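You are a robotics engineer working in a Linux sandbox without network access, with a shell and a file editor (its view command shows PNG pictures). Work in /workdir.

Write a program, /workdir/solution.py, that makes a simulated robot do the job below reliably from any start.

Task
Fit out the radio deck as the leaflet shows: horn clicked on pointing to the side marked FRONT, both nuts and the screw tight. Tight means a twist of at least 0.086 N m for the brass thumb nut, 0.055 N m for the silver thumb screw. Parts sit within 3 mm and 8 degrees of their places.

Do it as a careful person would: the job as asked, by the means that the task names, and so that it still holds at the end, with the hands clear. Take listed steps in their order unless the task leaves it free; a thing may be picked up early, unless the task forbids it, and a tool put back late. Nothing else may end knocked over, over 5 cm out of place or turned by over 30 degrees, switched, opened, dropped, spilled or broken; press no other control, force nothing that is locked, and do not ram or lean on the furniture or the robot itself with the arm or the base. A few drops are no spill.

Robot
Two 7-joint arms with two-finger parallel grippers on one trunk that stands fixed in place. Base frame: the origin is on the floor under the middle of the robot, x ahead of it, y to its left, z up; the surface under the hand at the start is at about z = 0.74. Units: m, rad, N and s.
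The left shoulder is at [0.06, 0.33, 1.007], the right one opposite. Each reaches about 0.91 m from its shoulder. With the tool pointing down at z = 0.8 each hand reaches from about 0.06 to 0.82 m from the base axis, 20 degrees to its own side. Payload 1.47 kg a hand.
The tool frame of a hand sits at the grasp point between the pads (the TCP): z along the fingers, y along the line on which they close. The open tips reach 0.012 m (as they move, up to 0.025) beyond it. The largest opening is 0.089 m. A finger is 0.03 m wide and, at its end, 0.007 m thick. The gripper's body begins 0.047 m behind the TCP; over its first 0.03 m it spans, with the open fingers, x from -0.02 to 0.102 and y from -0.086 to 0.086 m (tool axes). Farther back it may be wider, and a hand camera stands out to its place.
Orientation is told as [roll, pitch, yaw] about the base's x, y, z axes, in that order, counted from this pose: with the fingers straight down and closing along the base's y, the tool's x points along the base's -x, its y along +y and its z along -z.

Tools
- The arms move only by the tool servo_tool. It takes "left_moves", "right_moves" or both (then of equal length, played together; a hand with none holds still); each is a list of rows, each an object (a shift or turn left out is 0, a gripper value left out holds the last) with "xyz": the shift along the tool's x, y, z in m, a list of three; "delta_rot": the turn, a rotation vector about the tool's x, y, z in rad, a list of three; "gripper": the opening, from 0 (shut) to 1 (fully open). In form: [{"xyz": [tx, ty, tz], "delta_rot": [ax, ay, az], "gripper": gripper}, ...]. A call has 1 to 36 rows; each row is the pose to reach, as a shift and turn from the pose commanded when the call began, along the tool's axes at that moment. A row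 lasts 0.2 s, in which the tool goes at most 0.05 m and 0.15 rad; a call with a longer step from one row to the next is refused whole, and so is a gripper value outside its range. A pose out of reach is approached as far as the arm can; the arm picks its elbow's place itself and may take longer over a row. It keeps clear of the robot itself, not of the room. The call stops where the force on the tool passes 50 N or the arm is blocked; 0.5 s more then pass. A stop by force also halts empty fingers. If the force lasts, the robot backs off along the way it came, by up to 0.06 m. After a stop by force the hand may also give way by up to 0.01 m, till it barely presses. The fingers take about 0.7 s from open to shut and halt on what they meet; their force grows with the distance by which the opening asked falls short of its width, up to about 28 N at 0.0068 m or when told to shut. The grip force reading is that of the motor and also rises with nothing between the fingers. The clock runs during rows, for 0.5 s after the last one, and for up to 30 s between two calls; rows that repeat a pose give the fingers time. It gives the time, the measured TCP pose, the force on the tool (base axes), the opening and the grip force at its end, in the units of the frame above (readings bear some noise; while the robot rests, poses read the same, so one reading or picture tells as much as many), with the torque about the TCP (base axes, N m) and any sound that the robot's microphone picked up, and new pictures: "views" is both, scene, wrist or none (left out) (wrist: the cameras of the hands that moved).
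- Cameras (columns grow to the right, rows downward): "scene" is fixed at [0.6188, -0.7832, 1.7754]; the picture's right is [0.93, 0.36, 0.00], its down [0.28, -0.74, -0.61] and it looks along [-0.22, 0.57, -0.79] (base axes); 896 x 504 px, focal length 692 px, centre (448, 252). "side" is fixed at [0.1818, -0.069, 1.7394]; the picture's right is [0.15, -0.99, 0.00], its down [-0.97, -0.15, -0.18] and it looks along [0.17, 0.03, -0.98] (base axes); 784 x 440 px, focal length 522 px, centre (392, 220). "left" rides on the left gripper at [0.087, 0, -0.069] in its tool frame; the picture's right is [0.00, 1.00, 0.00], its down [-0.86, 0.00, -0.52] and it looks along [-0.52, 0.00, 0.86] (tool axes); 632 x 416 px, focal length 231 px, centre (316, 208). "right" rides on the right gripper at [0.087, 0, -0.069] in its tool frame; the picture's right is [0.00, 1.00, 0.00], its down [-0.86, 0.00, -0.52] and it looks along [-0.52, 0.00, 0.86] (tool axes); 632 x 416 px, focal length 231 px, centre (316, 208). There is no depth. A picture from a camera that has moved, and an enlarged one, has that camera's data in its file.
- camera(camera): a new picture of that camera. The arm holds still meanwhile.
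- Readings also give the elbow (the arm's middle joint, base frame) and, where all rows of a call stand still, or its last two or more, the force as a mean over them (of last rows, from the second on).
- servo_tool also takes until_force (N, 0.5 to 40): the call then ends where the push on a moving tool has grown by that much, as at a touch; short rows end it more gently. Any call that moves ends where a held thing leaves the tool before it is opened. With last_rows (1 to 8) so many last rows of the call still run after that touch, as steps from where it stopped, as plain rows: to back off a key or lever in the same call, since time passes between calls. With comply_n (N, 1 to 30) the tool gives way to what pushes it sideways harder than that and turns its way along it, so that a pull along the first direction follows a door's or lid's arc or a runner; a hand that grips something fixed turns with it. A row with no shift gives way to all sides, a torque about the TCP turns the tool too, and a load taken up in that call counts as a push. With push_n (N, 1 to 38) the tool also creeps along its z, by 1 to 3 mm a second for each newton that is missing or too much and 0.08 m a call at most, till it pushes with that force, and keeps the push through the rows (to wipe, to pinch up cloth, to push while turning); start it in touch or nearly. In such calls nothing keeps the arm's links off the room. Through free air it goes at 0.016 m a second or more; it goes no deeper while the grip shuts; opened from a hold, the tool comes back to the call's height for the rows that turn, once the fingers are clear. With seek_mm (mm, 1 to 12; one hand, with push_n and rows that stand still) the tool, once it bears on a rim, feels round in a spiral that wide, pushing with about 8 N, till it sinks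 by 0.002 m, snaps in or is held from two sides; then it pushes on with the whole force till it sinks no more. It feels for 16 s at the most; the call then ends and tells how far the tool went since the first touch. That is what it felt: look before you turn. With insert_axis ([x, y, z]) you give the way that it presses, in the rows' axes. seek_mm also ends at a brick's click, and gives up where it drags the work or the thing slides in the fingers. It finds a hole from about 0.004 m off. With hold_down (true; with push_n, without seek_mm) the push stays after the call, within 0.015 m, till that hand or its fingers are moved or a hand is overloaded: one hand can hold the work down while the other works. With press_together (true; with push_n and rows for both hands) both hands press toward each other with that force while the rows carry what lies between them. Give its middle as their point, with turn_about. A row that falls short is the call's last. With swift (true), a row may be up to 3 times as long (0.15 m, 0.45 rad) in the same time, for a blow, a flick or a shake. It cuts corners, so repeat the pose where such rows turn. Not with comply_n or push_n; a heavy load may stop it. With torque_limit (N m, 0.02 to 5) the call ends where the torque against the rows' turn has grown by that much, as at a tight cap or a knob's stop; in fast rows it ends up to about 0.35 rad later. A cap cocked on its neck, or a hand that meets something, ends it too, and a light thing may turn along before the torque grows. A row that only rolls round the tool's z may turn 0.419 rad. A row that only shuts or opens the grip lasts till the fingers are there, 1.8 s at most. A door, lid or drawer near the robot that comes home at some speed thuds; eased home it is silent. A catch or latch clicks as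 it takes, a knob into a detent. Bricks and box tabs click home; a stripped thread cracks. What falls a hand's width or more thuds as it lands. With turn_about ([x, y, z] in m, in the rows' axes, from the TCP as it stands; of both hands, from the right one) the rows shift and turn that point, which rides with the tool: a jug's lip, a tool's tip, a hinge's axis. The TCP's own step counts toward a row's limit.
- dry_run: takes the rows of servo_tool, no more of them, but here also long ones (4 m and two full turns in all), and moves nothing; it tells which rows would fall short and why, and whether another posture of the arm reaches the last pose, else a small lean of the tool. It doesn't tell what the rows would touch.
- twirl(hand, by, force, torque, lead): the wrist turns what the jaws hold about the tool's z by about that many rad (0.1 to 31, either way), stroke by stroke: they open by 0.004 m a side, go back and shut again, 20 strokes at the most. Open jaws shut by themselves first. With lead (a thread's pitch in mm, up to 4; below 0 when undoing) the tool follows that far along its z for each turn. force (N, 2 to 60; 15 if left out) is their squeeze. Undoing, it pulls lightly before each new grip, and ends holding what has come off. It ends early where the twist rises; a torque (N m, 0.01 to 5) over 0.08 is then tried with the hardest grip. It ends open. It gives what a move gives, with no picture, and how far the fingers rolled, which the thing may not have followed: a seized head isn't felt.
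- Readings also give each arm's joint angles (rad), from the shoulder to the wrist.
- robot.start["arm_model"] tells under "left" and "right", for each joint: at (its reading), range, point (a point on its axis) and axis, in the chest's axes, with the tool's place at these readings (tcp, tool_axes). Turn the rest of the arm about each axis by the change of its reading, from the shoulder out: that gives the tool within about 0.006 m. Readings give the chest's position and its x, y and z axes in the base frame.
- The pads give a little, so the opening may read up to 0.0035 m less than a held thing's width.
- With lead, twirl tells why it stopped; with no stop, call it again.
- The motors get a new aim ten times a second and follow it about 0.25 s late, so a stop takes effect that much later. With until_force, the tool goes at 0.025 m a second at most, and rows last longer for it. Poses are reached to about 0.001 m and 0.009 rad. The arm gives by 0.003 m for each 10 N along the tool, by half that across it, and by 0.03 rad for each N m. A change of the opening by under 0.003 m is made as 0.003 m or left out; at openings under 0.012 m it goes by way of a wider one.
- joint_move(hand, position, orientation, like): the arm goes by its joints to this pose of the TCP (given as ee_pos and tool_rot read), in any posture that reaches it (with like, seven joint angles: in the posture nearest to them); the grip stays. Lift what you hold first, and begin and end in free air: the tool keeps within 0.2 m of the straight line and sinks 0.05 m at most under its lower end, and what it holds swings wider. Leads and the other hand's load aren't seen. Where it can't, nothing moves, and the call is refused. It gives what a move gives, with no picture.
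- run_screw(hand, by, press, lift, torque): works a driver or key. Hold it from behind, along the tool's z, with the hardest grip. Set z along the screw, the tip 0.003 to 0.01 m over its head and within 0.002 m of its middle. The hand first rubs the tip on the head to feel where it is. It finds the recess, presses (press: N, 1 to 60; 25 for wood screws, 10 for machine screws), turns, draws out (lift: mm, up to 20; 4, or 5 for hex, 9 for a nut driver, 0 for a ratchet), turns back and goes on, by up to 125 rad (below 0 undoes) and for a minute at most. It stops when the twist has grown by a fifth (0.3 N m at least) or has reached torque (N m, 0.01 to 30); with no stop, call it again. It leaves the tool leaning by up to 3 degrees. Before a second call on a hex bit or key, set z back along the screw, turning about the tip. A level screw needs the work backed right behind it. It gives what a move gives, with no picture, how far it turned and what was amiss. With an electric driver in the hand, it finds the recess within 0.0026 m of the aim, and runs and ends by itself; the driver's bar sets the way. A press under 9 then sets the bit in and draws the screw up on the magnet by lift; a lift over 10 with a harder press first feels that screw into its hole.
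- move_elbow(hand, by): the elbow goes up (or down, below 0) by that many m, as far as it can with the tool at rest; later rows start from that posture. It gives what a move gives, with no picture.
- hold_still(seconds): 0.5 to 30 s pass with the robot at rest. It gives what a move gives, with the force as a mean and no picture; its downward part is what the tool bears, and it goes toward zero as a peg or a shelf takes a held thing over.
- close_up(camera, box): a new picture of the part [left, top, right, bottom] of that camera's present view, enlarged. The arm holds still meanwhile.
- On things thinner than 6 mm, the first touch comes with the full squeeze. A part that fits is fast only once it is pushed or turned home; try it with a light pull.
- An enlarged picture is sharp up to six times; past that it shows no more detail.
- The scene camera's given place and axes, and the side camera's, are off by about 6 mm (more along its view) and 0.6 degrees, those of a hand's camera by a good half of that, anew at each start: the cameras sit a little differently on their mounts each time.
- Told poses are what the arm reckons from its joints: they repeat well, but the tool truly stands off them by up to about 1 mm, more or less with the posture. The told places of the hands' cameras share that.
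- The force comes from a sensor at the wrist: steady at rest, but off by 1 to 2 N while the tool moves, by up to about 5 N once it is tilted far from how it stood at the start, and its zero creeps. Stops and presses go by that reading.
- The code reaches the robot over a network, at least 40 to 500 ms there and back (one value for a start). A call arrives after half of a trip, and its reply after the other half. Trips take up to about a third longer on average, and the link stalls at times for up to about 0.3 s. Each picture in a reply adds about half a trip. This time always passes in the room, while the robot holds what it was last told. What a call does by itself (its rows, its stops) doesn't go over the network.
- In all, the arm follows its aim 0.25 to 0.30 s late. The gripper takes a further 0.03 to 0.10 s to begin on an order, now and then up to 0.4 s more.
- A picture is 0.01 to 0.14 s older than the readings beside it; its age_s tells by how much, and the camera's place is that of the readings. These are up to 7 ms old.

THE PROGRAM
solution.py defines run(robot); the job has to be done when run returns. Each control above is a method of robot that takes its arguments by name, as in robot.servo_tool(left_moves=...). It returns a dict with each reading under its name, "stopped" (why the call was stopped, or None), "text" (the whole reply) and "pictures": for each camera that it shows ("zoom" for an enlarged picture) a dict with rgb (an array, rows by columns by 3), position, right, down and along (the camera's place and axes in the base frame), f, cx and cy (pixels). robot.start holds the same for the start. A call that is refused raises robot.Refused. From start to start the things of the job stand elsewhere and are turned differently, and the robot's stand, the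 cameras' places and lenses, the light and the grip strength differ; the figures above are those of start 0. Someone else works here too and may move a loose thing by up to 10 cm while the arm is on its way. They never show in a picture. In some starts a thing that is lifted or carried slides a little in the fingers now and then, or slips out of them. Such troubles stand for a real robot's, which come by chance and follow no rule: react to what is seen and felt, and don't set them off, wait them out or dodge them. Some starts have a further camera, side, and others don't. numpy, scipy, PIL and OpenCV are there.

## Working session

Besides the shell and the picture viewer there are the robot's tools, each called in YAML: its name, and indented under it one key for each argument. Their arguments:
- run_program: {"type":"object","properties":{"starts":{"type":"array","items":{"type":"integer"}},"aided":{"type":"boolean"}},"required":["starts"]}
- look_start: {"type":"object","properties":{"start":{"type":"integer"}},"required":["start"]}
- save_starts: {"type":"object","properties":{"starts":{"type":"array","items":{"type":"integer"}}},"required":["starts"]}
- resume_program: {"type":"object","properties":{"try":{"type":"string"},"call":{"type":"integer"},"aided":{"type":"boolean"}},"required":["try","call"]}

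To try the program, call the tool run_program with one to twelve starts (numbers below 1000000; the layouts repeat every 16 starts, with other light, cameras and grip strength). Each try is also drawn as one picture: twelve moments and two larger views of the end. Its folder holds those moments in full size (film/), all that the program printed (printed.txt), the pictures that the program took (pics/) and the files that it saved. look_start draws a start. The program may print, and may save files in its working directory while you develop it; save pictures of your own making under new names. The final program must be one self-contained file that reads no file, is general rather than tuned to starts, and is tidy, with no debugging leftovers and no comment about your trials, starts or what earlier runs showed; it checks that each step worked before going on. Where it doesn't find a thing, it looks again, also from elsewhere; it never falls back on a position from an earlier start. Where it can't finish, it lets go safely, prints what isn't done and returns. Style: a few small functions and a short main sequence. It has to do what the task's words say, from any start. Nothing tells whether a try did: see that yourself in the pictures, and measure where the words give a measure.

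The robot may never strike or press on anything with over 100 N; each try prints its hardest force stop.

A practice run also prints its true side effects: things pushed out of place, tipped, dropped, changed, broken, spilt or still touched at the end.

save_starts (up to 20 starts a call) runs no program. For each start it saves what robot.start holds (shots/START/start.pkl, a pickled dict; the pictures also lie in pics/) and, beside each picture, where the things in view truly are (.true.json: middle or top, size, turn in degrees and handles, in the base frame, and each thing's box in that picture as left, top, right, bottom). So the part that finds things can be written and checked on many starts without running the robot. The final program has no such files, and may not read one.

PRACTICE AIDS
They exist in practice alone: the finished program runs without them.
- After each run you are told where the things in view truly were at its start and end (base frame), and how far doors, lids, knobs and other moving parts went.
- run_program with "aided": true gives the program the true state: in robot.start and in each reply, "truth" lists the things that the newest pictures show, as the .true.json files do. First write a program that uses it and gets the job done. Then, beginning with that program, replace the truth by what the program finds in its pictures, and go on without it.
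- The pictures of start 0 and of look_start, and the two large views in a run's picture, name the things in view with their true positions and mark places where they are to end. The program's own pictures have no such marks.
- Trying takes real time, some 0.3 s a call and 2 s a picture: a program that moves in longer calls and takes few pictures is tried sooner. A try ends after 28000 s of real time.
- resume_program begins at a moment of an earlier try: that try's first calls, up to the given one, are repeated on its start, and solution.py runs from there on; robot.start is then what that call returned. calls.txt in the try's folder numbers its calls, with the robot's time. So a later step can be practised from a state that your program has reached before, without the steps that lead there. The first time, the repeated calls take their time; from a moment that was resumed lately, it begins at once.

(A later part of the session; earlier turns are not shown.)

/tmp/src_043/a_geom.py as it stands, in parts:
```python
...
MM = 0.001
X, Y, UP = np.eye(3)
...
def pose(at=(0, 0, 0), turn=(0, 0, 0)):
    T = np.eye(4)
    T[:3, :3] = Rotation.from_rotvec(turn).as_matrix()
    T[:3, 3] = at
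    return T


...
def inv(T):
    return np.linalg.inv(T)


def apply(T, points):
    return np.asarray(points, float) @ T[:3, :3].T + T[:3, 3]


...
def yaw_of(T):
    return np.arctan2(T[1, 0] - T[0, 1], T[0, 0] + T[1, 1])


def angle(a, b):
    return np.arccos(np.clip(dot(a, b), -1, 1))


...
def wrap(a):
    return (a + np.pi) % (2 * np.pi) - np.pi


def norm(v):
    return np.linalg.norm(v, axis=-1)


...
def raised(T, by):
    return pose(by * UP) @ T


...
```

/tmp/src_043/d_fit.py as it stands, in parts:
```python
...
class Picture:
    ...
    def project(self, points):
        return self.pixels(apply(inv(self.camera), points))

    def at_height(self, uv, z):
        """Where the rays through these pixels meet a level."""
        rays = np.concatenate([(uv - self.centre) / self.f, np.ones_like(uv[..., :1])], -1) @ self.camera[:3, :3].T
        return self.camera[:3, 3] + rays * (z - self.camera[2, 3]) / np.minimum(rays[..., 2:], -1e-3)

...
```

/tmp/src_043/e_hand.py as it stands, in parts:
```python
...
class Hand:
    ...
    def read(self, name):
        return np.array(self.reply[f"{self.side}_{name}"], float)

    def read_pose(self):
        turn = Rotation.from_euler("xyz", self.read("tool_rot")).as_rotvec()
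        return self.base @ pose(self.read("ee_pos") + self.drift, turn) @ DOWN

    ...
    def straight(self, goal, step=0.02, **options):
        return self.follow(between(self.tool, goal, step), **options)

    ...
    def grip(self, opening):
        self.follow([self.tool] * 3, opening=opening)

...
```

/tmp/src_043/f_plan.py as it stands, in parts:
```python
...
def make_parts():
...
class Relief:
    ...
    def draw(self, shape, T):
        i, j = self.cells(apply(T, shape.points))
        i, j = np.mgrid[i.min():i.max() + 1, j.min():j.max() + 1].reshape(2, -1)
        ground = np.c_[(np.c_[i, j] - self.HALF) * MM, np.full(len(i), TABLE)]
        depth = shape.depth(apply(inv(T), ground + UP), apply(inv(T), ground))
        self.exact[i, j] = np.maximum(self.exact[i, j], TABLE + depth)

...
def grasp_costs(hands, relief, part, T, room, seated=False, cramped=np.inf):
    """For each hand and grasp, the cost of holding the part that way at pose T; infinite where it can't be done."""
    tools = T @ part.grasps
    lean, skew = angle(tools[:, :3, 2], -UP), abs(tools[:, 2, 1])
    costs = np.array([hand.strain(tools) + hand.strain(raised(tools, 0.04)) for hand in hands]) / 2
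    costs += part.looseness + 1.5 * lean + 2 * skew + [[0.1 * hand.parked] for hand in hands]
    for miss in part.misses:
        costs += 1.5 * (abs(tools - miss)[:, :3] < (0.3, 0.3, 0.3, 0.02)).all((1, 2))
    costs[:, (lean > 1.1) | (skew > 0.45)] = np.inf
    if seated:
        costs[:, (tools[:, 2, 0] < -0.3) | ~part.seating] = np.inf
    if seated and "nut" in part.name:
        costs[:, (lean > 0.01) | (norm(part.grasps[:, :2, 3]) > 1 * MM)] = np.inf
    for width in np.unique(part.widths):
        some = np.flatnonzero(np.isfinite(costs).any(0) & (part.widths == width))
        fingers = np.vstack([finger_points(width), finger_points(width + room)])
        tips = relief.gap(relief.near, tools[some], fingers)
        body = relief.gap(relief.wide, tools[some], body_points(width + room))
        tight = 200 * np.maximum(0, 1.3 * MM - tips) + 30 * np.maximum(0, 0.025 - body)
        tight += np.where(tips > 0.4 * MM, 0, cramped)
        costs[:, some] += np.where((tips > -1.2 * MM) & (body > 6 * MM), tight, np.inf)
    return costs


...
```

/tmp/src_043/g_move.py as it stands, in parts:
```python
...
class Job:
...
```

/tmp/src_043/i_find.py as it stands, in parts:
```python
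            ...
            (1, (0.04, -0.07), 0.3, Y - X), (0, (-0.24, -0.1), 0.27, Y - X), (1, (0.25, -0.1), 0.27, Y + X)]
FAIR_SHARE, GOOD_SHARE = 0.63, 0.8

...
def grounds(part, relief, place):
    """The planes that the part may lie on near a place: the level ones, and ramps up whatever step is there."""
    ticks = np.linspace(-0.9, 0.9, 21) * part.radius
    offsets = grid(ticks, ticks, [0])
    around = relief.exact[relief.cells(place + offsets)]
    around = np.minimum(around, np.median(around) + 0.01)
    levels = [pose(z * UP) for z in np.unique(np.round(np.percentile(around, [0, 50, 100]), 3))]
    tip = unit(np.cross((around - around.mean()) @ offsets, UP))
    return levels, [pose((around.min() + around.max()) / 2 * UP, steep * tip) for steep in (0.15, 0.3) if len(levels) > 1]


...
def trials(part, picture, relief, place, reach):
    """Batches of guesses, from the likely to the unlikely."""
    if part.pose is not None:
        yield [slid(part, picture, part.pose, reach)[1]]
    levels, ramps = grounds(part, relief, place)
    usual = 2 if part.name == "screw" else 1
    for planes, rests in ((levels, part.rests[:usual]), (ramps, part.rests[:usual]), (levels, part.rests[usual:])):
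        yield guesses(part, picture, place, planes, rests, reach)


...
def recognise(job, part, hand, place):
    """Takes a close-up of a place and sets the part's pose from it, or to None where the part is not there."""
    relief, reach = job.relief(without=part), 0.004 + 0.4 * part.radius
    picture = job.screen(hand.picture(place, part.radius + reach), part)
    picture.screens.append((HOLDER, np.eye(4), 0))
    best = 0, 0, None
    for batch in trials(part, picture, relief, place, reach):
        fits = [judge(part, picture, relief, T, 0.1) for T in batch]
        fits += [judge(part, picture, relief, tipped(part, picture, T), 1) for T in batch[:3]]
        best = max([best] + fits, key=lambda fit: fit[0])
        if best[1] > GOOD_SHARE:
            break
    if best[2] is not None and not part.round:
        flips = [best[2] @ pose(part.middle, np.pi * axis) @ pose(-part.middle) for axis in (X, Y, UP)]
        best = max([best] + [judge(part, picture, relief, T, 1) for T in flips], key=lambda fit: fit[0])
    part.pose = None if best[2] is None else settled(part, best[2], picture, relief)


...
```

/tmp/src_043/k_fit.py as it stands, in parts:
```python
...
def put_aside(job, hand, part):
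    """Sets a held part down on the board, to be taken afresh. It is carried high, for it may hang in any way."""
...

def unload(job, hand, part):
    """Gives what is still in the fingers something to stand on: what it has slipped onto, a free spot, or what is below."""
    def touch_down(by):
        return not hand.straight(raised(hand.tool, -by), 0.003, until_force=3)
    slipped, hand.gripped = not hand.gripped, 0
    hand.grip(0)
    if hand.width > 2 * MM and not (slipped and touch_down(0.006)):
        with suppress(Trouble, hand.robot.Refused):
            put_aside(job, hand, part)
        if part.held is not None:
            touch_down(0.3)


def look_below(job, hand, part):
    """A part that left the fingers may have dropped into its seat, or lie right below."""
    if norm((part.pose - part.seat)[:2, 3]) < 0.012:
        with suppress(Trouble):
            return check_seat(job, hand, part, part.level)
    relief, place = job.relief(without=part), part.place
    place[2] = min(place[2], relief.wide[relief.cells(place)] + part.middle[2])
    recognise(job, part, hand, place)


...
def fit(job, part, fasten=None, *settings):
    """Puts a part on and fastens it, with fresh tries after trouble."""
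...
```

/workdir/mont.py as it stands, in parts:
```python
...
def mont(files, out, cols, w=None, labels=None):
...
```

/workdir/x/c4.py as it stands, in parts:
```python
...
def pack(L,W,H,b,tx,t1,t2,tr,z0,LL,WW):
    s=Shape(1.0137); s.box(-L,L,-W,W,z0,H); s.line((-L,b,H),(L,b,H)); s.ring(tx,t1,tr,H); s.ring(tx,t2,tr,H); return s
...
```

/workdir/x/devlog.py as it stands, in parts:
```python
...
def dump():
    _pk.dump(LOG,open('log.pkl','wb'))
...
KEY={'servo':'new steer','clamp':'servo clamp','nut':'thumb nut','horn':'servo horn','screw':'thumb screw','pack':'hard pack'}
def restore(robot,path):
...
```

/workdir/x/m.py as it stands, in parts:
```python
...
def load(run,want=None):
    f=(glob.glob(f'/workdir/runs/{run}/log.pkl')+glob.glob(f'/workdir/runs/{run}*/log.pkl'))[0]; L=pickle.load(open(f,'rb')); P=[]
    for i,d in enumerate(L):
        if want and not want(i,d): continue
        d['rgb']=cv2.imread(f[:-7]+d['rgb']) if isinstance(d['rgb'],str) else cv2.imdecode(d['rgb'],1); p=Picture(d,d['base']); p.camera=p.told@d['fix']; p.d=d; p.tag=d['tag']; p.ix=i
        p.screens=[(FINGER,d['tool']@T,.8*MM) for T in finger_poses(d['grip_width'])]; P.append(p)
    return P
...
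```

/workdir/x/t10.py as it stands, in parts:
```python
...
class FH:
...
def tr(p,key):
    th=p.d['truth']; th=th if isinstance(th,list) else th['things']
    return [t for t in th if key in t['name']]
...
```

View /workdir/v/a.png

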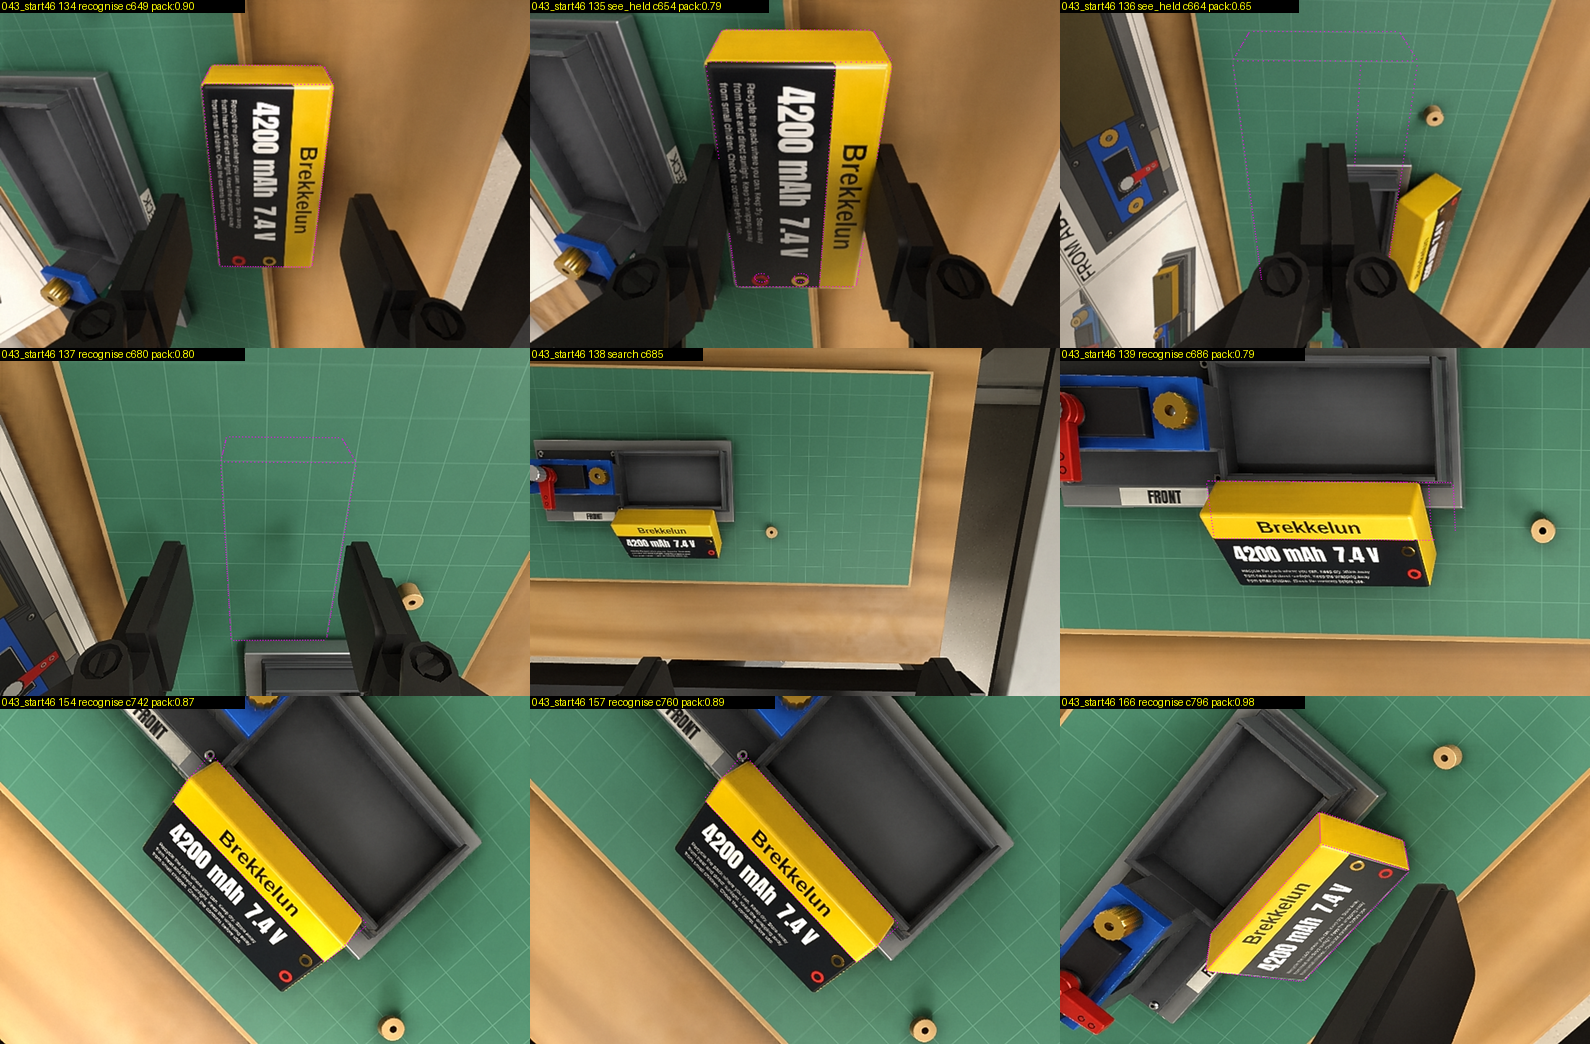

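```bash
cd /workdir; cat x/off.py; for t in 19 20 21; do echo "--- $t"; cat x/t$t.py; done; cat src/d_fit.py
```

```text
import pickle,sys,glob,time,os
sys.path.insert(0,'/workdir'); sys.path.insert(0,'/workdir/x')
for f in sorted(glob.glob('/workdir/src/*.py')): exec(compile(open(f).read(),f,'exec'))
from mont import mont
from PIL import Image
np.set_printoptions(precision=4,suppress=True,linewidth=200)
def draw(shape,p,T,sc=2,col=(255,0,255),im=None):
    if im is None: im=cv2.resize(p.rgb,None,fx=sc,fy=sc,interpolation=cv2.INTER_CUBIC)
    _,uv,_=visible_edges(shape,p,inv(p.camera)@T)
    for u,v in uv: cv2.circle(im,(int(((u+.5)*sc-.5)*16),int(((v+.5)*sc-.5)*16)),12,col,-1,cv2.LINE_AA,4)
    return im
class Fake:
    def __init__(s,n): s.start=pickle.load(open(f'/workdir/shots/{n}/start.pkl','rb'))
KEY={'servo':'new steer','clamp':'servo clamp','nut':'thumb nut','horn':'servo horn','screw':'thumb screw','pack':'hard pack'}
def truth_pose(part,x,W):
    """rough pose in the deck frame from a truth entry (tilt direction unknown)"""
    R=flat(0,0,0,np.radians(x['yaw']))
    if x['tilt']>60: R=R@pose(turn=(np.pi/2,0,0))
    T=pose(x['centre'])@R@pose(-part.middle)
    return W@T
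--- 19
"""t19.py runs : all candidate fits with a fair share that the plausibility rejects, true or false"""
exec(open('/workdir/x/t10.py').read().split("def one")[0])
REC=[]
def judge(part,picture,relief,guess,slack):
    T, found = fit_pose(part.shape, picture, guess, (0.005, 0.005, 0.004 * slack, 0.1 * slack, 0.1 * slack, 0.15), (3,))
    like, gap = likeness(part.shape, picture, T), relief.gap(relief.low, T, part.shape.points)
    odd = int(T[2, 2] < (-0.7 if part.name == "screw" else 0.7)) + int(relief.exact[relief.cells(T[:3, 3])] > 0.01)
    plausible = 1 - 0.06 * slack - 0.15 * odd - min(0.25, 30 * max(0, abs(gap) - 2 * MM))
    if len(found)>=40 and found.mean()>.6 and like>.2: REC.append((T,found.mean(),like,odd,slack,gap,plausible,len(found)))
    if found.mean() * plausible < FAIR_SHARE or len(found) < 40 or like < 0.25: return 0, 0, None
    return (found.sum() - 0.7 * (~found).sum()) * (1 + like) * plausible, found.mean(), T
def one(run):
    out=[]
    for p in load(run,lambda i,d:d['tag']=='recognise' and d['fits'] and d['truth'] is not None):
        name=p.d['fits'][0][0]; job=Job.__new__(Job); job.parts=make_parts()
        for q,(n,T,s) in zip(job.parts,p.d['parts']): q.pose=T
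        part=[q for q in job.parts if q.name==name][0]; part.pose=None
        ts=tr(p,KEY[name.split()[-1]]); t=min(ts,key=lambda t:norm(p.project(apply(p.d['base'],t['centre']))-p.size/2)) if ts else None
        c=apply(p.d['base'],t['centre']) if t else None
        there=t is not None and norm(p.project(c)-p.size/2)<110
        if there and not (abs(c[0])<.12 and abs(c[1])<.06): continue
        REC.clear(); recognise(job,part,FH(p),p.at_height(p.size/2,part.middle[2]))
        for T,share,like,odd,slack,gap,pl,n in REC:
            ok=t is not None and norm(apply(T,part.middle)-c)<.008 and abs(np.degrees(angle(T[:3,2],UP))-t['tilt'])<12
            out.append((run,p.ix,name,there,ok,share,like,odd,slack,gap,pl,n))
    return out
if __name__=='__main__':
    import multiprocessing as mp
    cv2.setNumThreads(1)
    runs=sorted(os.path.basename(os.path.dirname(f)) for g in sys.argv[1].split(',') for f in glob.glob(f'/workdir/runs/{g}/log.pkl'))
    R=sum(mp.Pool(2).map(one,runs,1),[]); pickle.dump(R,open('/tmp/t19.pkl','wb')); print(len(R))
--- 20
"""t20.py runs : spline estimates"""
exec(open('/workdir/x/m.py').read().split("if __name__")[0])
import re
def one(run):
    f=f'/workdir/runs/{run}/'
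    if not os.path.exists(f+'snap_to_horn.pkl'): return ''
    s=pickle.load(open(f+'snap_to_horn.pkl','rb')); aim=s['parts'][4][2]['seat'][:2,3]*1e3; sv=s['parts'][0][0]
    txt=open(f+'full.txt').read(); txt=txt[txt.index('SNAP to_horn'):]
    m=re.search(r'heard: snap\nmeasure \[(\d+)\] horn est \[ *(\S+) +(\S+)',txt)
    end=int(m.group(1)) if m else 9999; fin=np.array([float(m.group(2)),float(m.group(3))]) if m else np.full(2,np.nan)
    parts=make_parts(); o=[]
    for p in load(run,lambda i,d:d['tag']=='see_deck' and s['n']<d['call']<end):
        H=p.d['parts'][4][1]
        if not 0.0615<H[2,3]<0.075 or norm(H[:2,3]-aim*MM)>.004: continue
        deck=[T for n,T,sh in p.d['fits'] if n=='deck'][-1]; p.camera=inv(deck)
        tool=p.camera@inv(p.d['mount']@p.d['fix']); H=tool@inv(p.d['tool'])@H
        p.screens=[(FINGER,tool@T,.8*MM) for T in finger_poses(p.d['grip_width'])]+[(DECK,np.eye(4),-.2*MM),(parts[4].shape,H,.3*MM)]+[(q.shape,T,-.2*MM) for q,(n,T,_) in zip(parts[1:4],p.d['parts'][1:4])]
        T,found=fit_pose(parts[0].shape,p,sv,(.001,.001,.0002,.002,.002,.02),(2,))
        o.append(f"{(apply(T,(-.01,0,.044))[:2]*1e3-fin).round(1)}{found.mean():.2f}")
    return f"{run} fin{fin.round(1)} aim{(aim-fin).round(1)} first{(apply(sv,(-.01,0,.044))[:2]*1e3-fin).round(1)} live "+' '.join(o[:3])
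if __name__=='__main__':
    import multiprocessing as mp
    cv2.setNumThreads(1)
    runs=sorted(os.path.basename(os.path.dirname(f)) for g in sys.argv[1].split(',') for f in glob.glob(f'/workdir/runs/{g}/log.pkl'))
    print('\n'.join(mp.Pool(2).map(one,runs,1)))
--- 21
"""t21.py runs : horn yaw measurement variants"""
exec(open('/workdir/x/t10.py').read().split("def one")[0])
H=make_parts()[4]
def fits(p,seat,level,tilt,starts,slides=(4,2)):
    out=[]
    for a,yaw in starts:
        g=turned(raised(seat,level-seat[2,3]),(a,0,0),seat[:3,3])@flat(0,0,0,yaw)
        T,f=fit_pose(H.shape,p,g,(.001,.001,.003,tilt,tilt,.1),slides); out.append((T,f.mean(),f.sum()))
    return out
def one(run):
    out=[]; L=pickle.load(open(f'/workdir/runs/{run}/log.pkl','rb'))
    for p in load(run,lambda i,d:d['tag']=='measure' and d['fits'] and d['fits'][0][0]=='horn' and d['truth'] is not None)[:14]:
        ts=tr(p,KEY['horn'])
        if not ts or ts[0]['tilt']>10: continue
        t=ts[0]; yaw=np.degrees(wrap(np.radians(t['yaw'])+yaw_of(p.d['base'])))
        job=Job.__new__(Job); job.parts=make_parts()
        for q,(n,T,s) in zip(job.parts,p.d['parts']): q.pose=T
        job.screen(p,job.parts[4]); seat=pose((*job.parts[4].pose[:2,3],.0575)); lv=.0575 if t['tilt']>3 else .0563
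        r={}
        Y=lambda f:np.degrees(yaw_of(f[0]))
        r['old']=Y(max((refit(H,p,raised(seat,z-.0575),(.001,.001,.003,.02,.02,.1),(4,2)) for z in {lv,.0575}),key=lambda f:f[1]))
        r['new']=Y(max((refit(H,p,raised(seat,z-.0575),(.001,.001,.003,.1,.1,.1),(4,2)) for z in {lv,.0575}),key=lambda f:f[1]))
        r['new3']=Y(max((refit(H,p,raised(seat,z-.0575)@flat(0,0,0,y),(.001,.001,.003,.1,.1,.1),(4,2)) for z,y in ((lv,0),(lv,-.2),(lv,.2))),key=lambda f:f[1]))
        out.append((run,p.ix,yaw,t['tilt'],np.degrees(yaw_of(p.d['tool']@DOWN)),r))
    return out
if __name__=='__main__':
    import multiprocessing as mp
    cv2.setNumThreads(1)
    runs=sorted(os.path.basename(os.path.dirname(f)) for g in sys.argv[1].split(',') for f in glob.glob(f'/workdir/runs/{g}/log.pkl'))
    R=sum(mp.Pool(2).map(one,runs,1),[]); pickle.dump(R,open('/tmp/t21.pkl','wb'))
    for name,sel in (('front loose',lambda r:r[3]>3 and abs(abs(r[4])-90)<20),('other loose',lambda r:r[3]>3 and abs(abs(r[4])-90)>=20),('clicked',lambda r:r[3]<=3)):
        S=[r for r in R if sel(r)]; print(name,len(S))
        for k in R[0][5]:
            e=np.array([abs(r[5][k]-r[2]) for r in S]); print('  ',k,np.percentile(e,[50,90,100]).round(1),(e>4).sum())


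# ---------------------------------------------------------------- pictures and edge fitting

class Picture:
    """An image with its lens and the pose of its camera (x right, y down, z along the view)."""

    def __init__(self, data, frame=np.eye(4)):
        self.rgb = np.asarray(data["rgb"])
        self.f, self.centre = data["f"], np.array([data["cx"], data["cy"]]) - 0.5
        self.size = np.array(self.rgb.shape[1::-1])
        self.told = pose(data["position"])
        axes = np.array([data["right"], data["down"], data["along"]]).T
        self.told[:3, :3] = Rotation.from_matrix(axes).as_matrix()
        self.camera = self.told = frame @ self.told
        self.screens, self.fields = [], {}
        self.smooth = cv2.GaussianBlur(self.rgb.astype(np.float32), (0, 0), 0.9)

    def pixels(self, local):
        return self.f * local[..., :2] / np.maximum(local[..., 2:], 1e-3) + self.centre

    def project(self, points):
        return self.pixels(apply(inv(self.camera), points))

    def at_height(self, uv, z):
        """Where the rays through these pixels meet a level."""
        rays = np.concatenate([(uv - self.centre) / self.f, np.ones_like(uv[..., :1])], -1) @ self.camera[:3, :3].T
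        return self.camera[:3, 3] + rays * (z - self.camera[2, 3]) / np.minimum(rays[..., 2:], -1e-3)

    def inside(self, uv, margin=3):
        return ((uv > margin) & (uv < self.size - 1 - margin)).all(-1)

    def screened(self, points):
        """Which points are covered by the hand or by another known thing."""
        hidden = np.zeros(len(points), bool)
        for shape, T, grow in self.screens:
            hidden |= shape.depth(apply(inv(T), self.camera[:3, 3]), apply(inv(T), points), grow) > 0
        return hidden


def sample(image, uv):
    uv = uv.astype(np.float32)
    return cv2.remap(image, uv[..., 0], uv[..., 1], cv2.INTER_LINEAR, borderMode=cv2.BORDER_REPLICATE)


def visible_edges(shape, picture, seen):
    """The shape's edge points in view, none twice in a place, with their pixels and normals; seen is its pose in the camera."""
    eye = inv(seen)[:3, 3]
    points, tangents = shape.edges(eye)
    uv = picture.pixels(apply(seen, points))
    along = picture.pixels(apply(seen, points + 0.1 * MM * tangents)) - uv
    keep = picture.inside(uv) & (norm(along) > 0.03 * MM * picture.f / norm(eye))
    keep[keep] = (shape.depth(eye, points[keep]) == 0) & ~picture.screened(apply(picture.camera @ seen, points[keep]))
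    cells = np.floor(uv[keep] * norm(eye) / (0.8 * shape.spacing * MM * picture.f)) @ (1, 4096)
    keep = np.flatnonzero(keep)[np.sort(np.unique(cells, return_index=True)[1])]
    return points[keep], uv[keep], unit(along[keep])[:, ::-1] * (1, -1)


def nearest_edges(picture, uv, normals, reach):
    """The offset along each normal (pixels) of the likeliest edge within reach, and its contrast."""
    step = max(0.5, reach / 12)
    offsets = np.arange(-np.ceil(reach / step) - 2, np.ceil(reach / step) + 3) * step
    across = uv[:, None] + offsets[:, None] * normals[:, None]
    side = (normals[:, ::-1] * (1, -1))[:, None] * max(1.5, step)
    profile = sum(sample(picture.smooth, across + k * side) for k in (-1, 0, 1)) / 3
    slope = norm(profile[:, 2:] - profile[:, :-2]) / (2 * min(step, 1.0))
    before, peak, after = slope[:, :-2], slope[:, 1:-1], slope[:, 2:]
    worth = np.sqrt(peak) * np.exp(-0.7 * (offsets[2:-2] / reach) ** 2) * (peak >= before) * (peak > after)
    best = np.arange(len(uv)), worth.argmax(1)
    bend = np.minimum(before[best] - 2 * peak[best] + after[best], -1e-6)
    fine = np.clip(0.5 * (before[best] - after[best]) / bend, -0.5, 0.5)
    return offsets[2:-2][best[1]] + fine * step, peak[best] * (worth[best] > 0)


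def edge_field(smooth, blur):
    """Per pixel, the direction of the edge as (cos, sin) of its doubled angle, faded where it is weak."""
    gx, gy = (cv2.Sobel(smooth, cv2.CV_32F, dx, 1 - dx, scale=1 / 8) for dx in (1, 0))
    xx, yy, xy = (gx * gx).sum(2), (gy * gy).sum(2), (gx * gy).sum(2)
    return cv2.GaussianBlur(np.dstack([xx - yy, 2 * xy]) / (xx + yy + 25)[..., None], (0, 0), blur)


def doubled(normals):
    return np.c_[normals[:, 0] ** 2 - normals[:, 1] ** 2, 2 * normals[:, 0] * normals[:, 1]]


def best_slide(picture, uv, normals, reach):
    """The shift, up to reach pixels, that lays most of the points on edges of their direction, and its score."""
    step = 2 ** max(0, int(np.log2(reach / 8)))
    if step not in picture.fields:
        picture.fields[step] = edge_field(picture.smooth, 0.7 * step)
    ticks = np.arange(-int(reach / step), int(reach / step) + 1) * step
    shifts = np.stack(np.meshgrid(ticks, ticks), -1).reshape(-1, 2)
    some = slice(None, None, 1 + len(uv) // 400)
    score = (sample(picture.fields[step], uv[some] + shifts[:, None]) * doubled(normals[some])).sum(2).mean(1)
    return shifts[score.argmax()], score.max() * len(uv)


def fit_edges(views, seen_at, spread, slides, reaches=(1.5, 1.5, 1.0, 1.0, 0.7, 0.5, 0.4)):
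    """Finds the unknowns x (zero at first, give or take spread) that lay shapes' edges on pictures.

    views are pairs of shape and picture, and seen_at(x) gives each shape's pose in its camera. The shapes are
    first slid whole by up to slides, then each edge point looks for its edge within reaches (all in mm).
    Also returns, for each edge point in view, whether it was found.
    """
    spread = np.array(spread, float)
    x = np.zeros(len(spread))
    for stage, reach in enumerate([*slides, *reaches]):
        poses = seen_at(x)
        nudged = [seen_at(x + 1e-6 * e) for e in np.eye(len(x))]
        rows, misses, weights, found = [], [], [], []
        for k, (shape, picture) in enumerate(views):
            points, uv, normals = visible_edges(shape, picture, poses[k])
            if len(points) < 5:
                continue
            scale = picture.f * MM / np.median(apply(poses[k], points)[:, 2])
            if stage < len(slides):
                offset = normals @ best_slide(picture, uv, normals, reach * scale)[0]
                contrast = np.full(len(uv), 9.0)
            else:
                offset, contrast = nearest_edges(picture, uv, normals, max(1.5, reach * scale))
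            rows.append(np.array([((picture.pixels(apply(n[k], points)) - uv) * normals).sum(1)
                                  for n in nudged]).T / (1e-6 * scale))
            misses.append(offset / scale)
            weights.append(contrast ** 2 / (contrast ** 2 + 9) * min(1.0, scale / 4) ** 2)
            found.append((contrast > 2) & (abs(offset) < max(0.9, 0.3 * scale)))
        if not rows:
            return x, np.zeros(1, bool)
        J, miss, weight = np.vstack(rows), np.concatenate(misses), np.concatenate(weights)
        dx = np.zeros(len(x))
        for _ in range(6):
            w = weight / (1 + ((miss - J @ dx) / (0.3 * reach)) ** 2) / max(0.6, reach) ** 2
            dx = np.linalg.solve((J.T * w) @ J + np.diag(spread ** -2), (J.T * w) @ miss - x / spread ** 2)
        x = x + dx
    return x, np.concatenate(found)


def fit_pose(shape, picture, guess, spread, slides, axes=np.eye(3), **options):
    """A shape's pose near a guess, and which of its edges were found; spread is along and about the axes."""
    middle = apply(guess, shape.points.mean(0))

    def moved(x):
        return pose(axes @ x[:3]) @ turned(guess, axes @ x[3:], middle)
    x, found = fit_edges([(shape, picture)], lambda x: [inv(picture.camera) @ moved(x)], spread, slides, **options)
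    return moved(x), found
```

```bash
cd /workdir; cat x/t10.py; echo; cat x/t15.py | head -30
```

```text
"""t10.py runs-glob mode(tilted|all|absent) : offline recognise on logged close-ups"""
exec(open('/workdir/x/m.py').read().split("if __name__")[0])
class FH:
    def __init__(s,p): s.p=p
    def picture(s,*a): return s.p
def tr(p,key):
    th=p.d['truth']; th=th if isinstance(th,list) else th['things']
    return [t for t in th if key in t['name']]
def one(run):
    out=[]; ims=[]; lab=[]
    for p in load(run,lambda i,d:d['tag']=='recognise' and d['fits'] and d['truth'] is not None):
        name=p.d['fits'][0][0]; job=Job.__new__(Job); job.parts=make_parts()
        for q,(n,T,s) in zip(job.parts,p.d['parts']): q.pose=T
        part=[q for q in job.parts if q.name==name][0]; part.pose=None
        if len(sys.argv)>3 and name.split()[-1] not in sys.argv[3].split(','): continue
        ts=tr(p,KEY[name.split()[-1]]); t=min(ts,key=lambda t:norm(p.project(apply(p.d['base'],t['centre']))-p.size/2)) if ts else None
        c=apply(p.d['base'],t['centre']) if t else None
        there=t is not None and norm(p.project(c)-p.size/2)<110
        kind='absent' if not there else 'tilted' if 3<t['tilt']<75 else 'plain'
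        if kind not in sys.argv[2].split(','): continue
        place=p.at_height(p.size/2,part.middle[2])
        t0=time.time(); recognise(job,part,FH(p),place); dt=time.time()-t0
        if part.pose is None: o='NONE'; im=cv2.resize(p.rgb,None,fx=2,fy=2)
        else:
            T=inv(p.d['base'])@part.pose; im=draw(part.shape,p,part.pose)
            o=f"e{((part.place-c)*1e3).round(0)} yaw{np.degrees(wrap(yaw_of(T)-np.radians(t['yaw']))):.0f} tilt{np.degrees(angle(T[:3,2],UP)):.0f}/{t['tilt']}" if t else 'FALSE'
        out.append(f"{run} #{p.ix} {name} {kind} {o} {dt:.1f}s"); ims.append(Image.fromarray(im).resize((480,316))); lab.append(f'{run} {p.ix} {o}')
    return out,ims,lab
if __name__=='__main__':
    import multiprocessing as mp
    cv2.setNumThreads(1)
    runs=sorted(os.path.basename(os.path.dirname(f)) for g in sys.argv[1].split(',') for f in glob.glob(f'/workdir/runs/{g}/log.pkl'))
    R=mp.Pool(2).map(one,runs,1)
    print('\n'.join(o for r in R for o in r[0]))
    ims=[i for r in R for i in r[1]][:24]
    if ims: mont(ims,'/workdir/v/a.png',4,480,labels=[l for r in R for l in r[2]][:24])

"""t15.py run:index:part ... : replays recognise and plan on logged pictures"""
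exec(open('/workdir/x/t12.py').read())
exec(open('/workdir/x/t8.py').read().split("if __name__")[0].split('\n',1)[1])
def replay(run,i,name,place=None):
    L=pickle.load(open(f'/workdir/runs/{run}/log.pkl','rb')); d=L[i]
    job=restore(f"{run}/snap_to_{name}.pkl")
    for q,(n,T,s) in zip(job.parts,d['parts']): q.pose,q.seated=T,s
    part=[q for q in job.parts if q.name.startswith(name)][0]
    p=pic(f'/workdir/runs/{run}',d,part)
    class FH:
        def picture(s,*a): return p
    before=part.pose
    recognise(job,part,FH(),part.place if before is not None else p.at_height(p.size/2.,part.middle[2]))
    return job,part,d,p,before
if __name__=='__main__' and sys.argv[0].endswith('t15.py'):
  ims=[]
  for a in sys.argv[1:]:
    run,i,name=a.split(':'); job,part,d,p,before=replay(run,int(i),name); T=part.pose
    if T is None: print(a,'not found'); ims.append(p.rgb); continue
    ims.append(draw(part.shape,p,T,1)); relief=job.relief(without=part)
    print(a,d['tag'],'before',show(before) if before is not None else None,'now',show(T),err(d,part,T),'gap %.1f'%(1e3*relief.gap(relief.low,T,part.shape.points)),end=' -> ')
    try: h,g,goal,seated=plan(job.hands,relief,part); print(h.side,desc(g),seated)
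    except TypeError as e: print('no plan')
  ims+=[0*ims[0]]*(-len(ims)%3); Image.fromarray(np.vstack([np.hstack(ims[k:k+3]) for k in range(0,len(ims),3)])).save('/workdir/v/a.png')
```

```bash
cd /workdir; python - <<'E'
p='src/i_find.py'; s=open(p).read()
s=s.replace('''    """The planes that the part may lie on near a place: the level ones, and ramps up whatever step is there."""''','''    """The planes that the part may lie on near a place: level ones, and gentle and steep ramps up whatever step is there."""''')
s=s.replace('''    return levels, [pose((around.min() + around.max()) / 2 * UP, steep * tip) for steep in (0.15, 0.3) if len(levels) > 1]''','''    ramps = [pose((around.min() + around.max()) / 2 * UP, slope * tip) for slope in (0.15, 0.3, 0.5, 0.7) if len(levels) > 1]
    return levels, ramps[:2], ramps[2:]''')
s=s.replace('''    levels, ramps = grounds(part, relief, place)
    usual = 2 if part.name == "screw" else 1
    for planes, rests in ((levels, part.rests[:usual]), (ramps, part.rests[:usual]), (levels, part.rests[usual:])):
''','''    levels, gentle, steep = grounds(part, relief, place)
    usual, other = np.split(part.rests, [2 if part.name == "screw" else 1])
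    for planes, rests in ((levels, usual), (gentle, usual), (steep, usual), (levels, other), (gentle[1:] + steep[1:], other)):
''')
s=s.replace('''        if best[1] > GOOD_SHARE:
            break
    if best[2] is not None and not part.round:''','''        if best[1] > GOOD_SHARE and (best[1] > SURE_SHARE or abs(best[2][2, :3]).max() > 0.995):
            break
    if best[2] is not None and not part.round:''')
s=s.replace("FAIR_SHARE, GOOD_SHARE = 0.63, 0.8","FAIR_SHARE, GOOD_SHARE, SURE_SHARE = 0.63, 0.8, 0.93")
open(p,'w').write(s)
E
python x/t10.py 043_start46 tilted pack | cut -c1-120
```

```text
Still running in the background as job /tmp/bash_jobs.1000/b292d4ed0255 (pid 14019).
```

```bash
cd /workdir; ps aux | grep t10 | head; cat /tmp/bash_jobs.1000/b292d4ed0255/std*; grep -c . runs/043_start46/full.txt; python x/m.py 043_start46:list:760:1200 x | tr ' ' '\n' | grep -c recog
```

```text
agent    14372  0.0  0.0   4320  2664 ?        S    05:12   0:00 grep t10
119
57
```

```bash
cd /workdir; kill -- -$(cat /tmp/bash_jobs.1000/b292d4ed0255/pid); cat > x/t22.py <<'E'
"""t22.py run:idx,idx ... : replay recognise from scratch on chosen pictures"""
exec(open('/workdir/x/t10.py').read().split("def one")[0])
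def one(a):
    run,i=a; p=load(run,lambda k,d:k==i)[0]
    name=p.d['fits'][0][0]; job=Job.__new__(Job); job.parts=make_parts()
    for q,(n,T,s) in zip(job.parts,p.d['parts']): q.pose=T
    part=[q for q in job.parts if q.name==name][0]; part.pose=None
    ts=tr(p,KEY[name.split()[-1]]); t=min(ts,key=lambda t:norm(p.project(apply(p.d['base'],t['centre']))-p.size/2)) if ts else None
    c=apply(p.d['base'],t['centre']) if t else None
    t0=time.time(); recognise(job,part,FH(p),p.at_height(p.size/2,part.middle[2])); dt=time.time()-t0
    if part.pose is None: o='NONE'; im=cv2.resize(p.rgb,None,fx=2,fy=2)
    else:
        T=inv(p.d['base'])@part.pose; im=draw(part.shape,p,part.pose)
        o=f"e{((part.place-c)*1e3).round(0)} yaw{np.degrees(wrap(yaw_of(T)-np.radians(t['yaw']))):.0f} tilt{np.degrees(angle(T[:3,2],UP)):.0f}/{t['tilt']}" if t else 'FALSE'
    o+=f" off{norm(p.project(c)-p.size/2):.0f}px" if t else ''
    print(run,i,name,o,f'{dt:.1f}s',flush=True); return Image.fromarray(im).resize((480,316)),f'{run} {i} {o}'
if __name__=='__main__':
    import multiprocessing as mp
    cv2.setNumThreads(1)
    A=[(a.split(':')[0],int(i)) for a in sys.argv[1:] for i in a.split(':')[1].split(',')]
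    R=mp.Pool(2).map(one,A,1); mont([r[0] for r in R[:24]],'/workdir/v/a.png',4,400,labels=[r[1] for r in R[:24]])
E
python x/m.py 043_start46:list:760:900 x; OMP_NUM_THREADS=1 timeout 500 python x/t22.py 043_start46:139,140,142,144,146,148,150,154,157,166
```

```text
157:recognise@760 158:recognise@764 159:search@775 160:recognise@776 161:search@780 162:recognise@781 163:search@785 164:recognise@786 165:search@795 166:recognise@796 167:recognise@810 168:recognise@821 169:recognise@826 170:search@835 171:recognise@836 172:search@841 173:recognise@842 174:search@851 175:recognise@852 176:search@863 177:recognise@864 178:search@873 179:recognise@874 180:search@879 181:recognise@880 182:search@887 183:recognise@888 184:search@892 185:recognise@893 186:search@897 187:recognise@898 
043_start46 139 pack e[ 1. -0. -1.] yaw-0 tilt41/40 off15px 24.2s
043_start46 140 pack e[ 1. -1. -1.] yaw-0 tilt41/40 off37px 26.0s
043_start46 144 pack e[-0. -0.  1.] yaw-0 tilt41/40 off14px 7.8s
043_start46 142 pack e[-0. -0. -1.] yaw-0 tilt41/40 off12px 21.2s
043_start46 148 pack e[ 0. -1. -1.] yaw-0 tilt40/40 off61px 7.6s
043_start46 146 pack e[-0. -0.  1.] yaw-0 tilt41/40 off19px 21.6s
043_start46 150 pack e[ 1. -0. -0.] yaw-0 tilt41/40 off17px 23.9s
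043_start46 154 pack e[ 0.  0. -1.] yaw-0 tilt41/40 off24px 22.5s
043_start46 166 pack e[ 0. -1. -1.] yaw-0 tilt39/40 off44px 8.0s
043_start46 157 pack e[-0. -0. -1.] yaw-0 tilt41/40 off21px 19.8s
```

```bash
cd /workdir; python - <<'E'
p='src/f_plan.py'; s=open(p).read()
s=s.replace("costs[:, (lean > 1.1) | (skew > 0.45)] = np.inf","costs[:, (lean > 1.1) | (skew > 0.75)] = np.inf")
open(p,'w').write(s)
p='src/k_fit.py'; s=open(p).read()
old=s[s.index("def unload("):s.index("def look_below")]
new='''def unload(job, hand, part):
    """Gives what is still in the fingers something to stand on: what it has slipped onto, a free spot, or what is below."""
    def touch_down(by):
        return not hand.straight(raised(hand.tool, -by), 0.003, until_force=3)
    slipped, hand.gripped = not hand.gripped, 0
    hand.grip(0)
    hand.grip(0)  # the first order is cut short if the part is just leaving
    if hand.width > 2 * MM and not (slipped and touch_down(0.006)):
        with suppress(Trouble, hand.robot.Refused):
            put_aside(job, hand, part)
        if part.held is not None:
            touch_down(0.3)


'''
s=s.replace(old,new); open(p,'w').write(s)
E
cat > x/r5.py <<'E'
def run(robot):
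    import traceback
    job=restore(robot,'043_start46/snap_to_pack.pkl'); servo,clamp,_,_,horn,screw,pack=job.parts
    job.hands[0].robot.n=658; h=job.hand=job.hands[0]; h.parked=False; job.hands[1].parked=True; h.tool=h.read_pose(); pack.pose=None
    try: fit(job,pack)
    except Exception: traceback.print_exc(file=_sys.stdout)
    dump()
E
./mk.sh x/r5.py; python -c "import solution"; sed -n '655,660p' runs/043_start46/calls.txt | cut -c1-150
for s in 38:pack 41:second 48:first 49:screw; do echo "== $s"; sed -n "/SNAP to_${s#*:}/,\$p" runs/043_start${s%:*}/full.txt | awk 'NR>1 && /SNAP/{exit} {print}' | cut -c1-210 | grep -v "^    until_force.*w 0.0[0-9]* $" | head -34; done
```

```text
655 1053.8 s servo_tool
656 1059.2 s servo_tool
657 1059.6 s servo_tool
658 1060.6 s servo_tool
659 1065.6 s servo_tool
660 1070.0 s servo_tool
== 38:pack
SNAP to_pack call 661
take left lean7 spot[0. 7.] [665] pack est [  -7.52 -142.01   -4.78] r[  7.1   1.9 -21.7] | true-est [-0.2 -0.  -0.3] yaw -22 tilt 8 #130
    until_force [689] t 1229.7 part [42.1  0.3 24. ] F [-0.6 -1.  -5. ] T [-0.16 -0.02  0.03] w 0.0468 stopped in row 6 (left hand): touch
    push_n,comply_n [690] t 1232.4 part [41.9  0.5 17.7] F [-0.6  0.   2.6] T [-0.25  0.08  0.01] w 0.0468 
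    until_force [693] t 1234.9 part [38.5 -0.7 16.9] F [-0.7  0.1 -2.1] T [ 0.02 -0.07  0.03] w 0.0468 stopped in row 3 (left hand): touch
pack: it does not come loose
take right lean0 spot[0. 7.] [709] pack est [40.96 -0.82 17.44] r[ 0.   0.  -0.1] | true-est [-1.1 -1.1 -1.1] yaw 0 tilt 0 #144
    until_force [729] t 1286.5 part [42.4 -0.2 30.2] F [-0.9  0.1 -3.5] T [-0.01 -0.13 -0.03] w 0.0468 stopped in row 3 (right hand): touch
    push_n,comply_n [730] t 1289.2 part [40.9  0.7 17.2] F [-0.5  1.1  2. ] T [ 0.01 -0.01 -0.01] w 0.0468 
measure [736] pack est [43.94  0.16 14.22] r[ 0.5 -0.9 -0.3] | true-est [-3.3 -1.3  1.9] yaw 1 tilt 0 #156
== 41:second
SNAP to_second call 263
take left lean0 spot[0. 5.] [267] second nut est [-269.72  -44.67   -0.06] r[ 0. -0. -0.] | true-est [-0.3 -0.2 -1.3] yaw -0 tilt 0 #81
    until_force [283] t 482.5 part [-83.5  -0.5  53. ] F [1.  0.1 0. ] T [-0.04  0.14 -0.01] w 0.0148 stopped in row 3 (left hand): touch
    push_n,comply_n [284] t 485.1 part [-83.5  -0.4  52.9] F [0.3 0.  5.5] T [-0.03  0.16  0.  ] w 0.0148 
measure [290] second nut est [-83.08   0.06  53.61] r[0.1 0.1 0. ] | true-est [ 0.1 -1.2 -1.5] yaw -21 tilt 0 #91
    torque_limit [454] t 752.0 tool [-83.1  -0.5  78.9] F [-2.7  0.2  1.5] T [-0.01  0.18  0.1 ] w 0.0144 
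    torque_limit [457] t 756.6 tool [-83.3  -0.1  79.1] F [ 0.  -0.2  0.1] T [ 0.01  0.05 -0.06] w 0.0144 stopped in row 4 (left hand): the torque grew by the amount asked
   [460 t761.0] servo_tool stopped=stopped in row 4 (left hand): the held thing left the tool; the commanded pose is now the measured one
    torque_limit [460] t 761.0 tool [-81.7  -0.5  81.3] F [0.7 0.  0.5] T [0.   0.05 0.  ] w 0.0 stopped in row 4 (left hand): the held thing left the tool
    twirl [463] t 764.8 tool [-82.5   1.2  83.1] F [0.1 0.1 0.6] T [-0.02  0.03  0.  ] w 0.0 fingers rolled: 0.0 | strokes: 0 | stopped: the grip shut on nothing
measure [468] second nut est [-82.28  -0.14  50.09] r[ 0.2 -0.2  0. ] | true-est [-0.8 -0.2 -2. ] yaw -44 tilt 0 #94
second nut: it does not come tight
   [478 t780.4] servo_tool stopped=stopped in row 3 (left hand): the held thing left the tool; the commanded pose is now the measured one
    torque_limit [478] t 780.4 tool [-82.5   0.6  81.3] F [ 0.6 -0.3  1.3] T [-0.01  0.08  0.01] w 0.0 stopped in row 3 (left hand): the held thing left the tool
    twirl [481] t 796.0 tool [-82.7  -0.   79.3] F [ 0.5 -0.2  0.4] T [0.01 0.1  0.01] w 0.0237 fingers rolled: 0.262 | strokes: 2 | stopped: the twist at the wrist rose to the torque asked for
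measure [486] second nut est [-82.83   0.04  49.61] r[-0.  -0.1  0. ] | true-est [-0.4 -0.  -1.3] yaw -48 tilt 0 #97
measure [488] servo est [-47.5   -0.03  16.14] r[-0.  -0.7 -0. ] | true-est [-1.  -0.3 -1.3] yaw -0 tilt 0 #99
== 48:first
SNAP to_first call 287
take right lean0 spot[0. 5.] [297] first nut est [-269.98  -44.55   -0.06] r[ 0.  -0.  57.1] | true-est [ 0.2  1.4 -0.8] yaw -0 tilt 0 #92
    until_force [321] t 677.4 part [-13.1   0.4  55.7] F [-0.5 -0.5 -0.2] T [ 0.04 -0.07  0.03] w 0.0143 stopped in row 3 (right hand): touch
    push_n,comply_n [322] t 680.0 part [-13.2   0.4  55.4] F [ 0.5 -0.2  3.6] T [ 0.09 -0.11  0.  ] w 0.0143 
    push_n,seek_mm [324] t 685.9 part [-13.3  -0.1  55.8] F [-0.4 -0.6  1.4] T [ 0.06 -0.1   0.02] w 0.0143 the right tool went since the first touch: [0.0004, 0.001, 0.0002] | stopped in row 10 (right hand): i
    until_force [335] t 692.5 part [-13.3   0.1  55.9] F [-0.2 -0.1  0.1] T [ 0.01 -0.04  0.02] w 0.0143 stopped in row 4 (right hand): touch
    push_n,comply_n [336] t 695.1 part [-13.3   0.1  55.7] F [-1.5 -0.5  5.1] T [ 0.17 -0.06  0.04] w 0.0143 
    push_n,seek_mm [338] t 701.1 part [-13.2   0.3  55.7] F [ 0.1 -0.3  0.4] T [ 0.05 -0.04  0.01] w 0.0143 the right tool went since the first touch: [0.0006, 0.0008, 0.0001] | stopped in row 10 (right hand): 
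    until_force [352] t 708.9 part [-12.9   0.2  55.5] F [-0.3 -0.4  0.1] T [ 0.02 -0.04  0.02] w 0.0143 stopped in row 3 (right hand): touch
    push_n,comply_n [353] t 711.5 part [-13.    0.4  55.3] F [-0.1 -1.   5.9] T [ 0.1  -0.07  0.02] w 0.0143 
    push_n,seek_mm [355] t 718.1 part [-12.4  -0.3  55.2] F [0.9 0.2 0.7] T [ 0.08 -0.08  0.03] w 0.0143 the right tool went since the first touch: [-0.0003, -0.0006, -0.0001] | stopped in row 10 (right hand): 
first nut: it does not go in
    until_force [364] t 733.3 part [ 0.3 75.   2.2] F [-0.6 -0.3  0. ] T [ 0.02 -0.08  0.02] w 0.0143 stopped in row 11 (right hand): touch
take right lean0 spot[0. 7.] [372] first nut est [ 0.04 75.15 -0.06] r[ 0.  -0.  45.1] | true-est [ 0.3  0.7 -1.1] yaw 75 tilt 0 #122
    until_force [396] t 766.4 part [-12.4   0.3  54.2] F [-0.9 -0.6  1. ] T [ 0.04 -0.1   0.03] w 0.0147 stopped in row 3 (right hand): touch
    push_n,comply_n [397] t 769.1 part [-12.7   0.5  54. ] F [-1.6 -0.1  5. ] T [ 0.11 -0.04  0.04] w 0.0147 
measure [403] first nut est [-12.92  -0.08  53.66] r[ 0.1  0.1 89.6] | true-est [ 0.5  1.  -0.5] yaw 120 tilt 0 #136
    torque_limit [453] t 913.7 tool [-12.8  -0.2  78.5] F [-0.7 -0.7  0. ] T [ 0.01 -0.08 -0.03] w 0.0147 stopped in row 13 (right hand): the torque grew by the amount asked
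    torque_limit [456] t 919.7 tool [-12.7  -0.1  79.2] F [-1.2 -0.6  0. ] T [ 0.05 -0.09 -0.02] w 0.0147 stopped in row 3 (right hand): the torque grew by the amount asked
    torque_limit [459] t 923.7 tool [-13.3  -0.1  79.1] F [-1.3 -0.6  0.2] T [ 0.09 -0.13 -0.04] w 0.0143 stopped in row 4 (right hand): the torque grew by the amount asked
    twirl [462] t 939.4 tool [-13.    0.3  79.1] F [-0.3 -0.2 -0.1] T [ 0.01 -0.05  0.01] w 0.0235 fingers rolled: 0.262 | strokes: 2 | stopped: the twist at the wrist rose to the torque asked for
measure [467] first nut est [-13.02   0.6   50.16] r[ 0.1 -0.1 89.6] | true-est [ 1.2  0.8 -0.9] yaw 44 tilt 0 #139
== 49:screw
SNAP to_screw call 538
take right lean0 spot[0. 5.] [546] screw est [140.21 -52.41  -0.26] r[-0. -0. 15.] | true-est [-0.3  0.9  0.8] yaw -0 tilt 0 #113
    until_force [563] t 931.6 part [-58.1   0.6  61.3] F [ 0.2  0.4 -0.7] T [-0.04  0.02 -0.02] w 0.0122 stopped in row 3 (right hand): touch
    push_n,comply_n [564] t 934.3 part [-58.3   0.8  61.2] F [-0.1  0.   5.3] T [-0.03  0.01 -0.01] w 0.0122 
measure [570] screw est None #123
measure [576] screw est None #125
measure [581] screw est None #127
screw: it does not sit in its seat
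found [598] screw est [ -3.94 -74.82   6.24] r[ 49.3 -93.9 -93.9] | true-est [-1.5  1.6 -1.1] yaw -124 tilt 90 #131
take left lean0 spot[0. 5.] [602] screw est [ -4.65 -74.18   6.24] r[ 49.7 -93.5 -93.5] | true-est [-0.8  1.  -1.1] yaw -124 tilt 90 #132
    until_force [612] t 1015.2 part [  4.7 -67.1   6.6] F [-0.3  0.   0.8] T [-0.04 -0.07  0.01] w 0.0122 stopped in row 8 (left hand): touch
take right lean45 spot[-9.   3.2] [624] screw est [  4.94 -67.23   6.24] r[ 87.7 -23.6 -23.6] | true-est [-0.2 -1.1 -0.9] yaw -29 tilt 90 #135
    until_force [638] t 1060.2 part [-58.   -4.   63.5] F [ 1.3 -0.8 -0.3] T [0.16 0.14 0.09] w 0.0122 stopped in row 8 (right hand): touch
    until_force [652] t 1067.6 part [-58.9  -1.   59.4] F [ 1.3 -0.7 -0.6] T [0.17 0.18 0.11] w 0.0122 stopped in row 4 (right hand): touch
    push_n,comply_n [653] t 1070.2 part [-58.9  -0.8  59.4] F [ 1.5 -0.3  4.4] T [0.26 0.19 0.07] w 0.0122 
measure [659] screw est [-57.97  -0.17  60.17] r[ -0.1  -0.2 -90.4] | true-est [-0.5 -1.1 -1.3] yaw -35 tilt 0 #149
    torque_limit [695] t 1169.8 tool [-58.    0.1  90.1] F [-0.3  0.7 -0.9] T [-0.04  0.03 -0.09] w 0.0122 stopped in row 11 (right hand): the torque grew by the amount asked
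    torque_limit [698] t 1175.0 tool [-58.   -0.4  90.2] F [-0.2  0.6 -0.8] T [-0.05  0.05 -0.11] w 0.0122 stopped in row 3 (right hand): the torque grew by the amount asked
    torque_limit [701] t 1178.6 tool [-58.1  -0.4  90.3] F [-0.1  0.5 -0.8] T [-0.05  0.06 -0.11] w 0.0122 stopped in row 4 (right hand): the torque grew by the amount asked
    twirl [704] t 1193.2 tool [-58.3   0.2  90.5] F [ 0.2  0.4 -0.9] T [-0.07  0.06 -0.03] w 0.0194 fingers rolled: 0.017 | strokes: 2 | stopped: the twist at the wrist rose to the torque asked for
measure [709] screw est [-58.15   0.25  57.39] r[  0.1   0.2 -90.4] | true-est [ 0.3 -1.2 -1.1] yaw -34 tilt 0 #152
```

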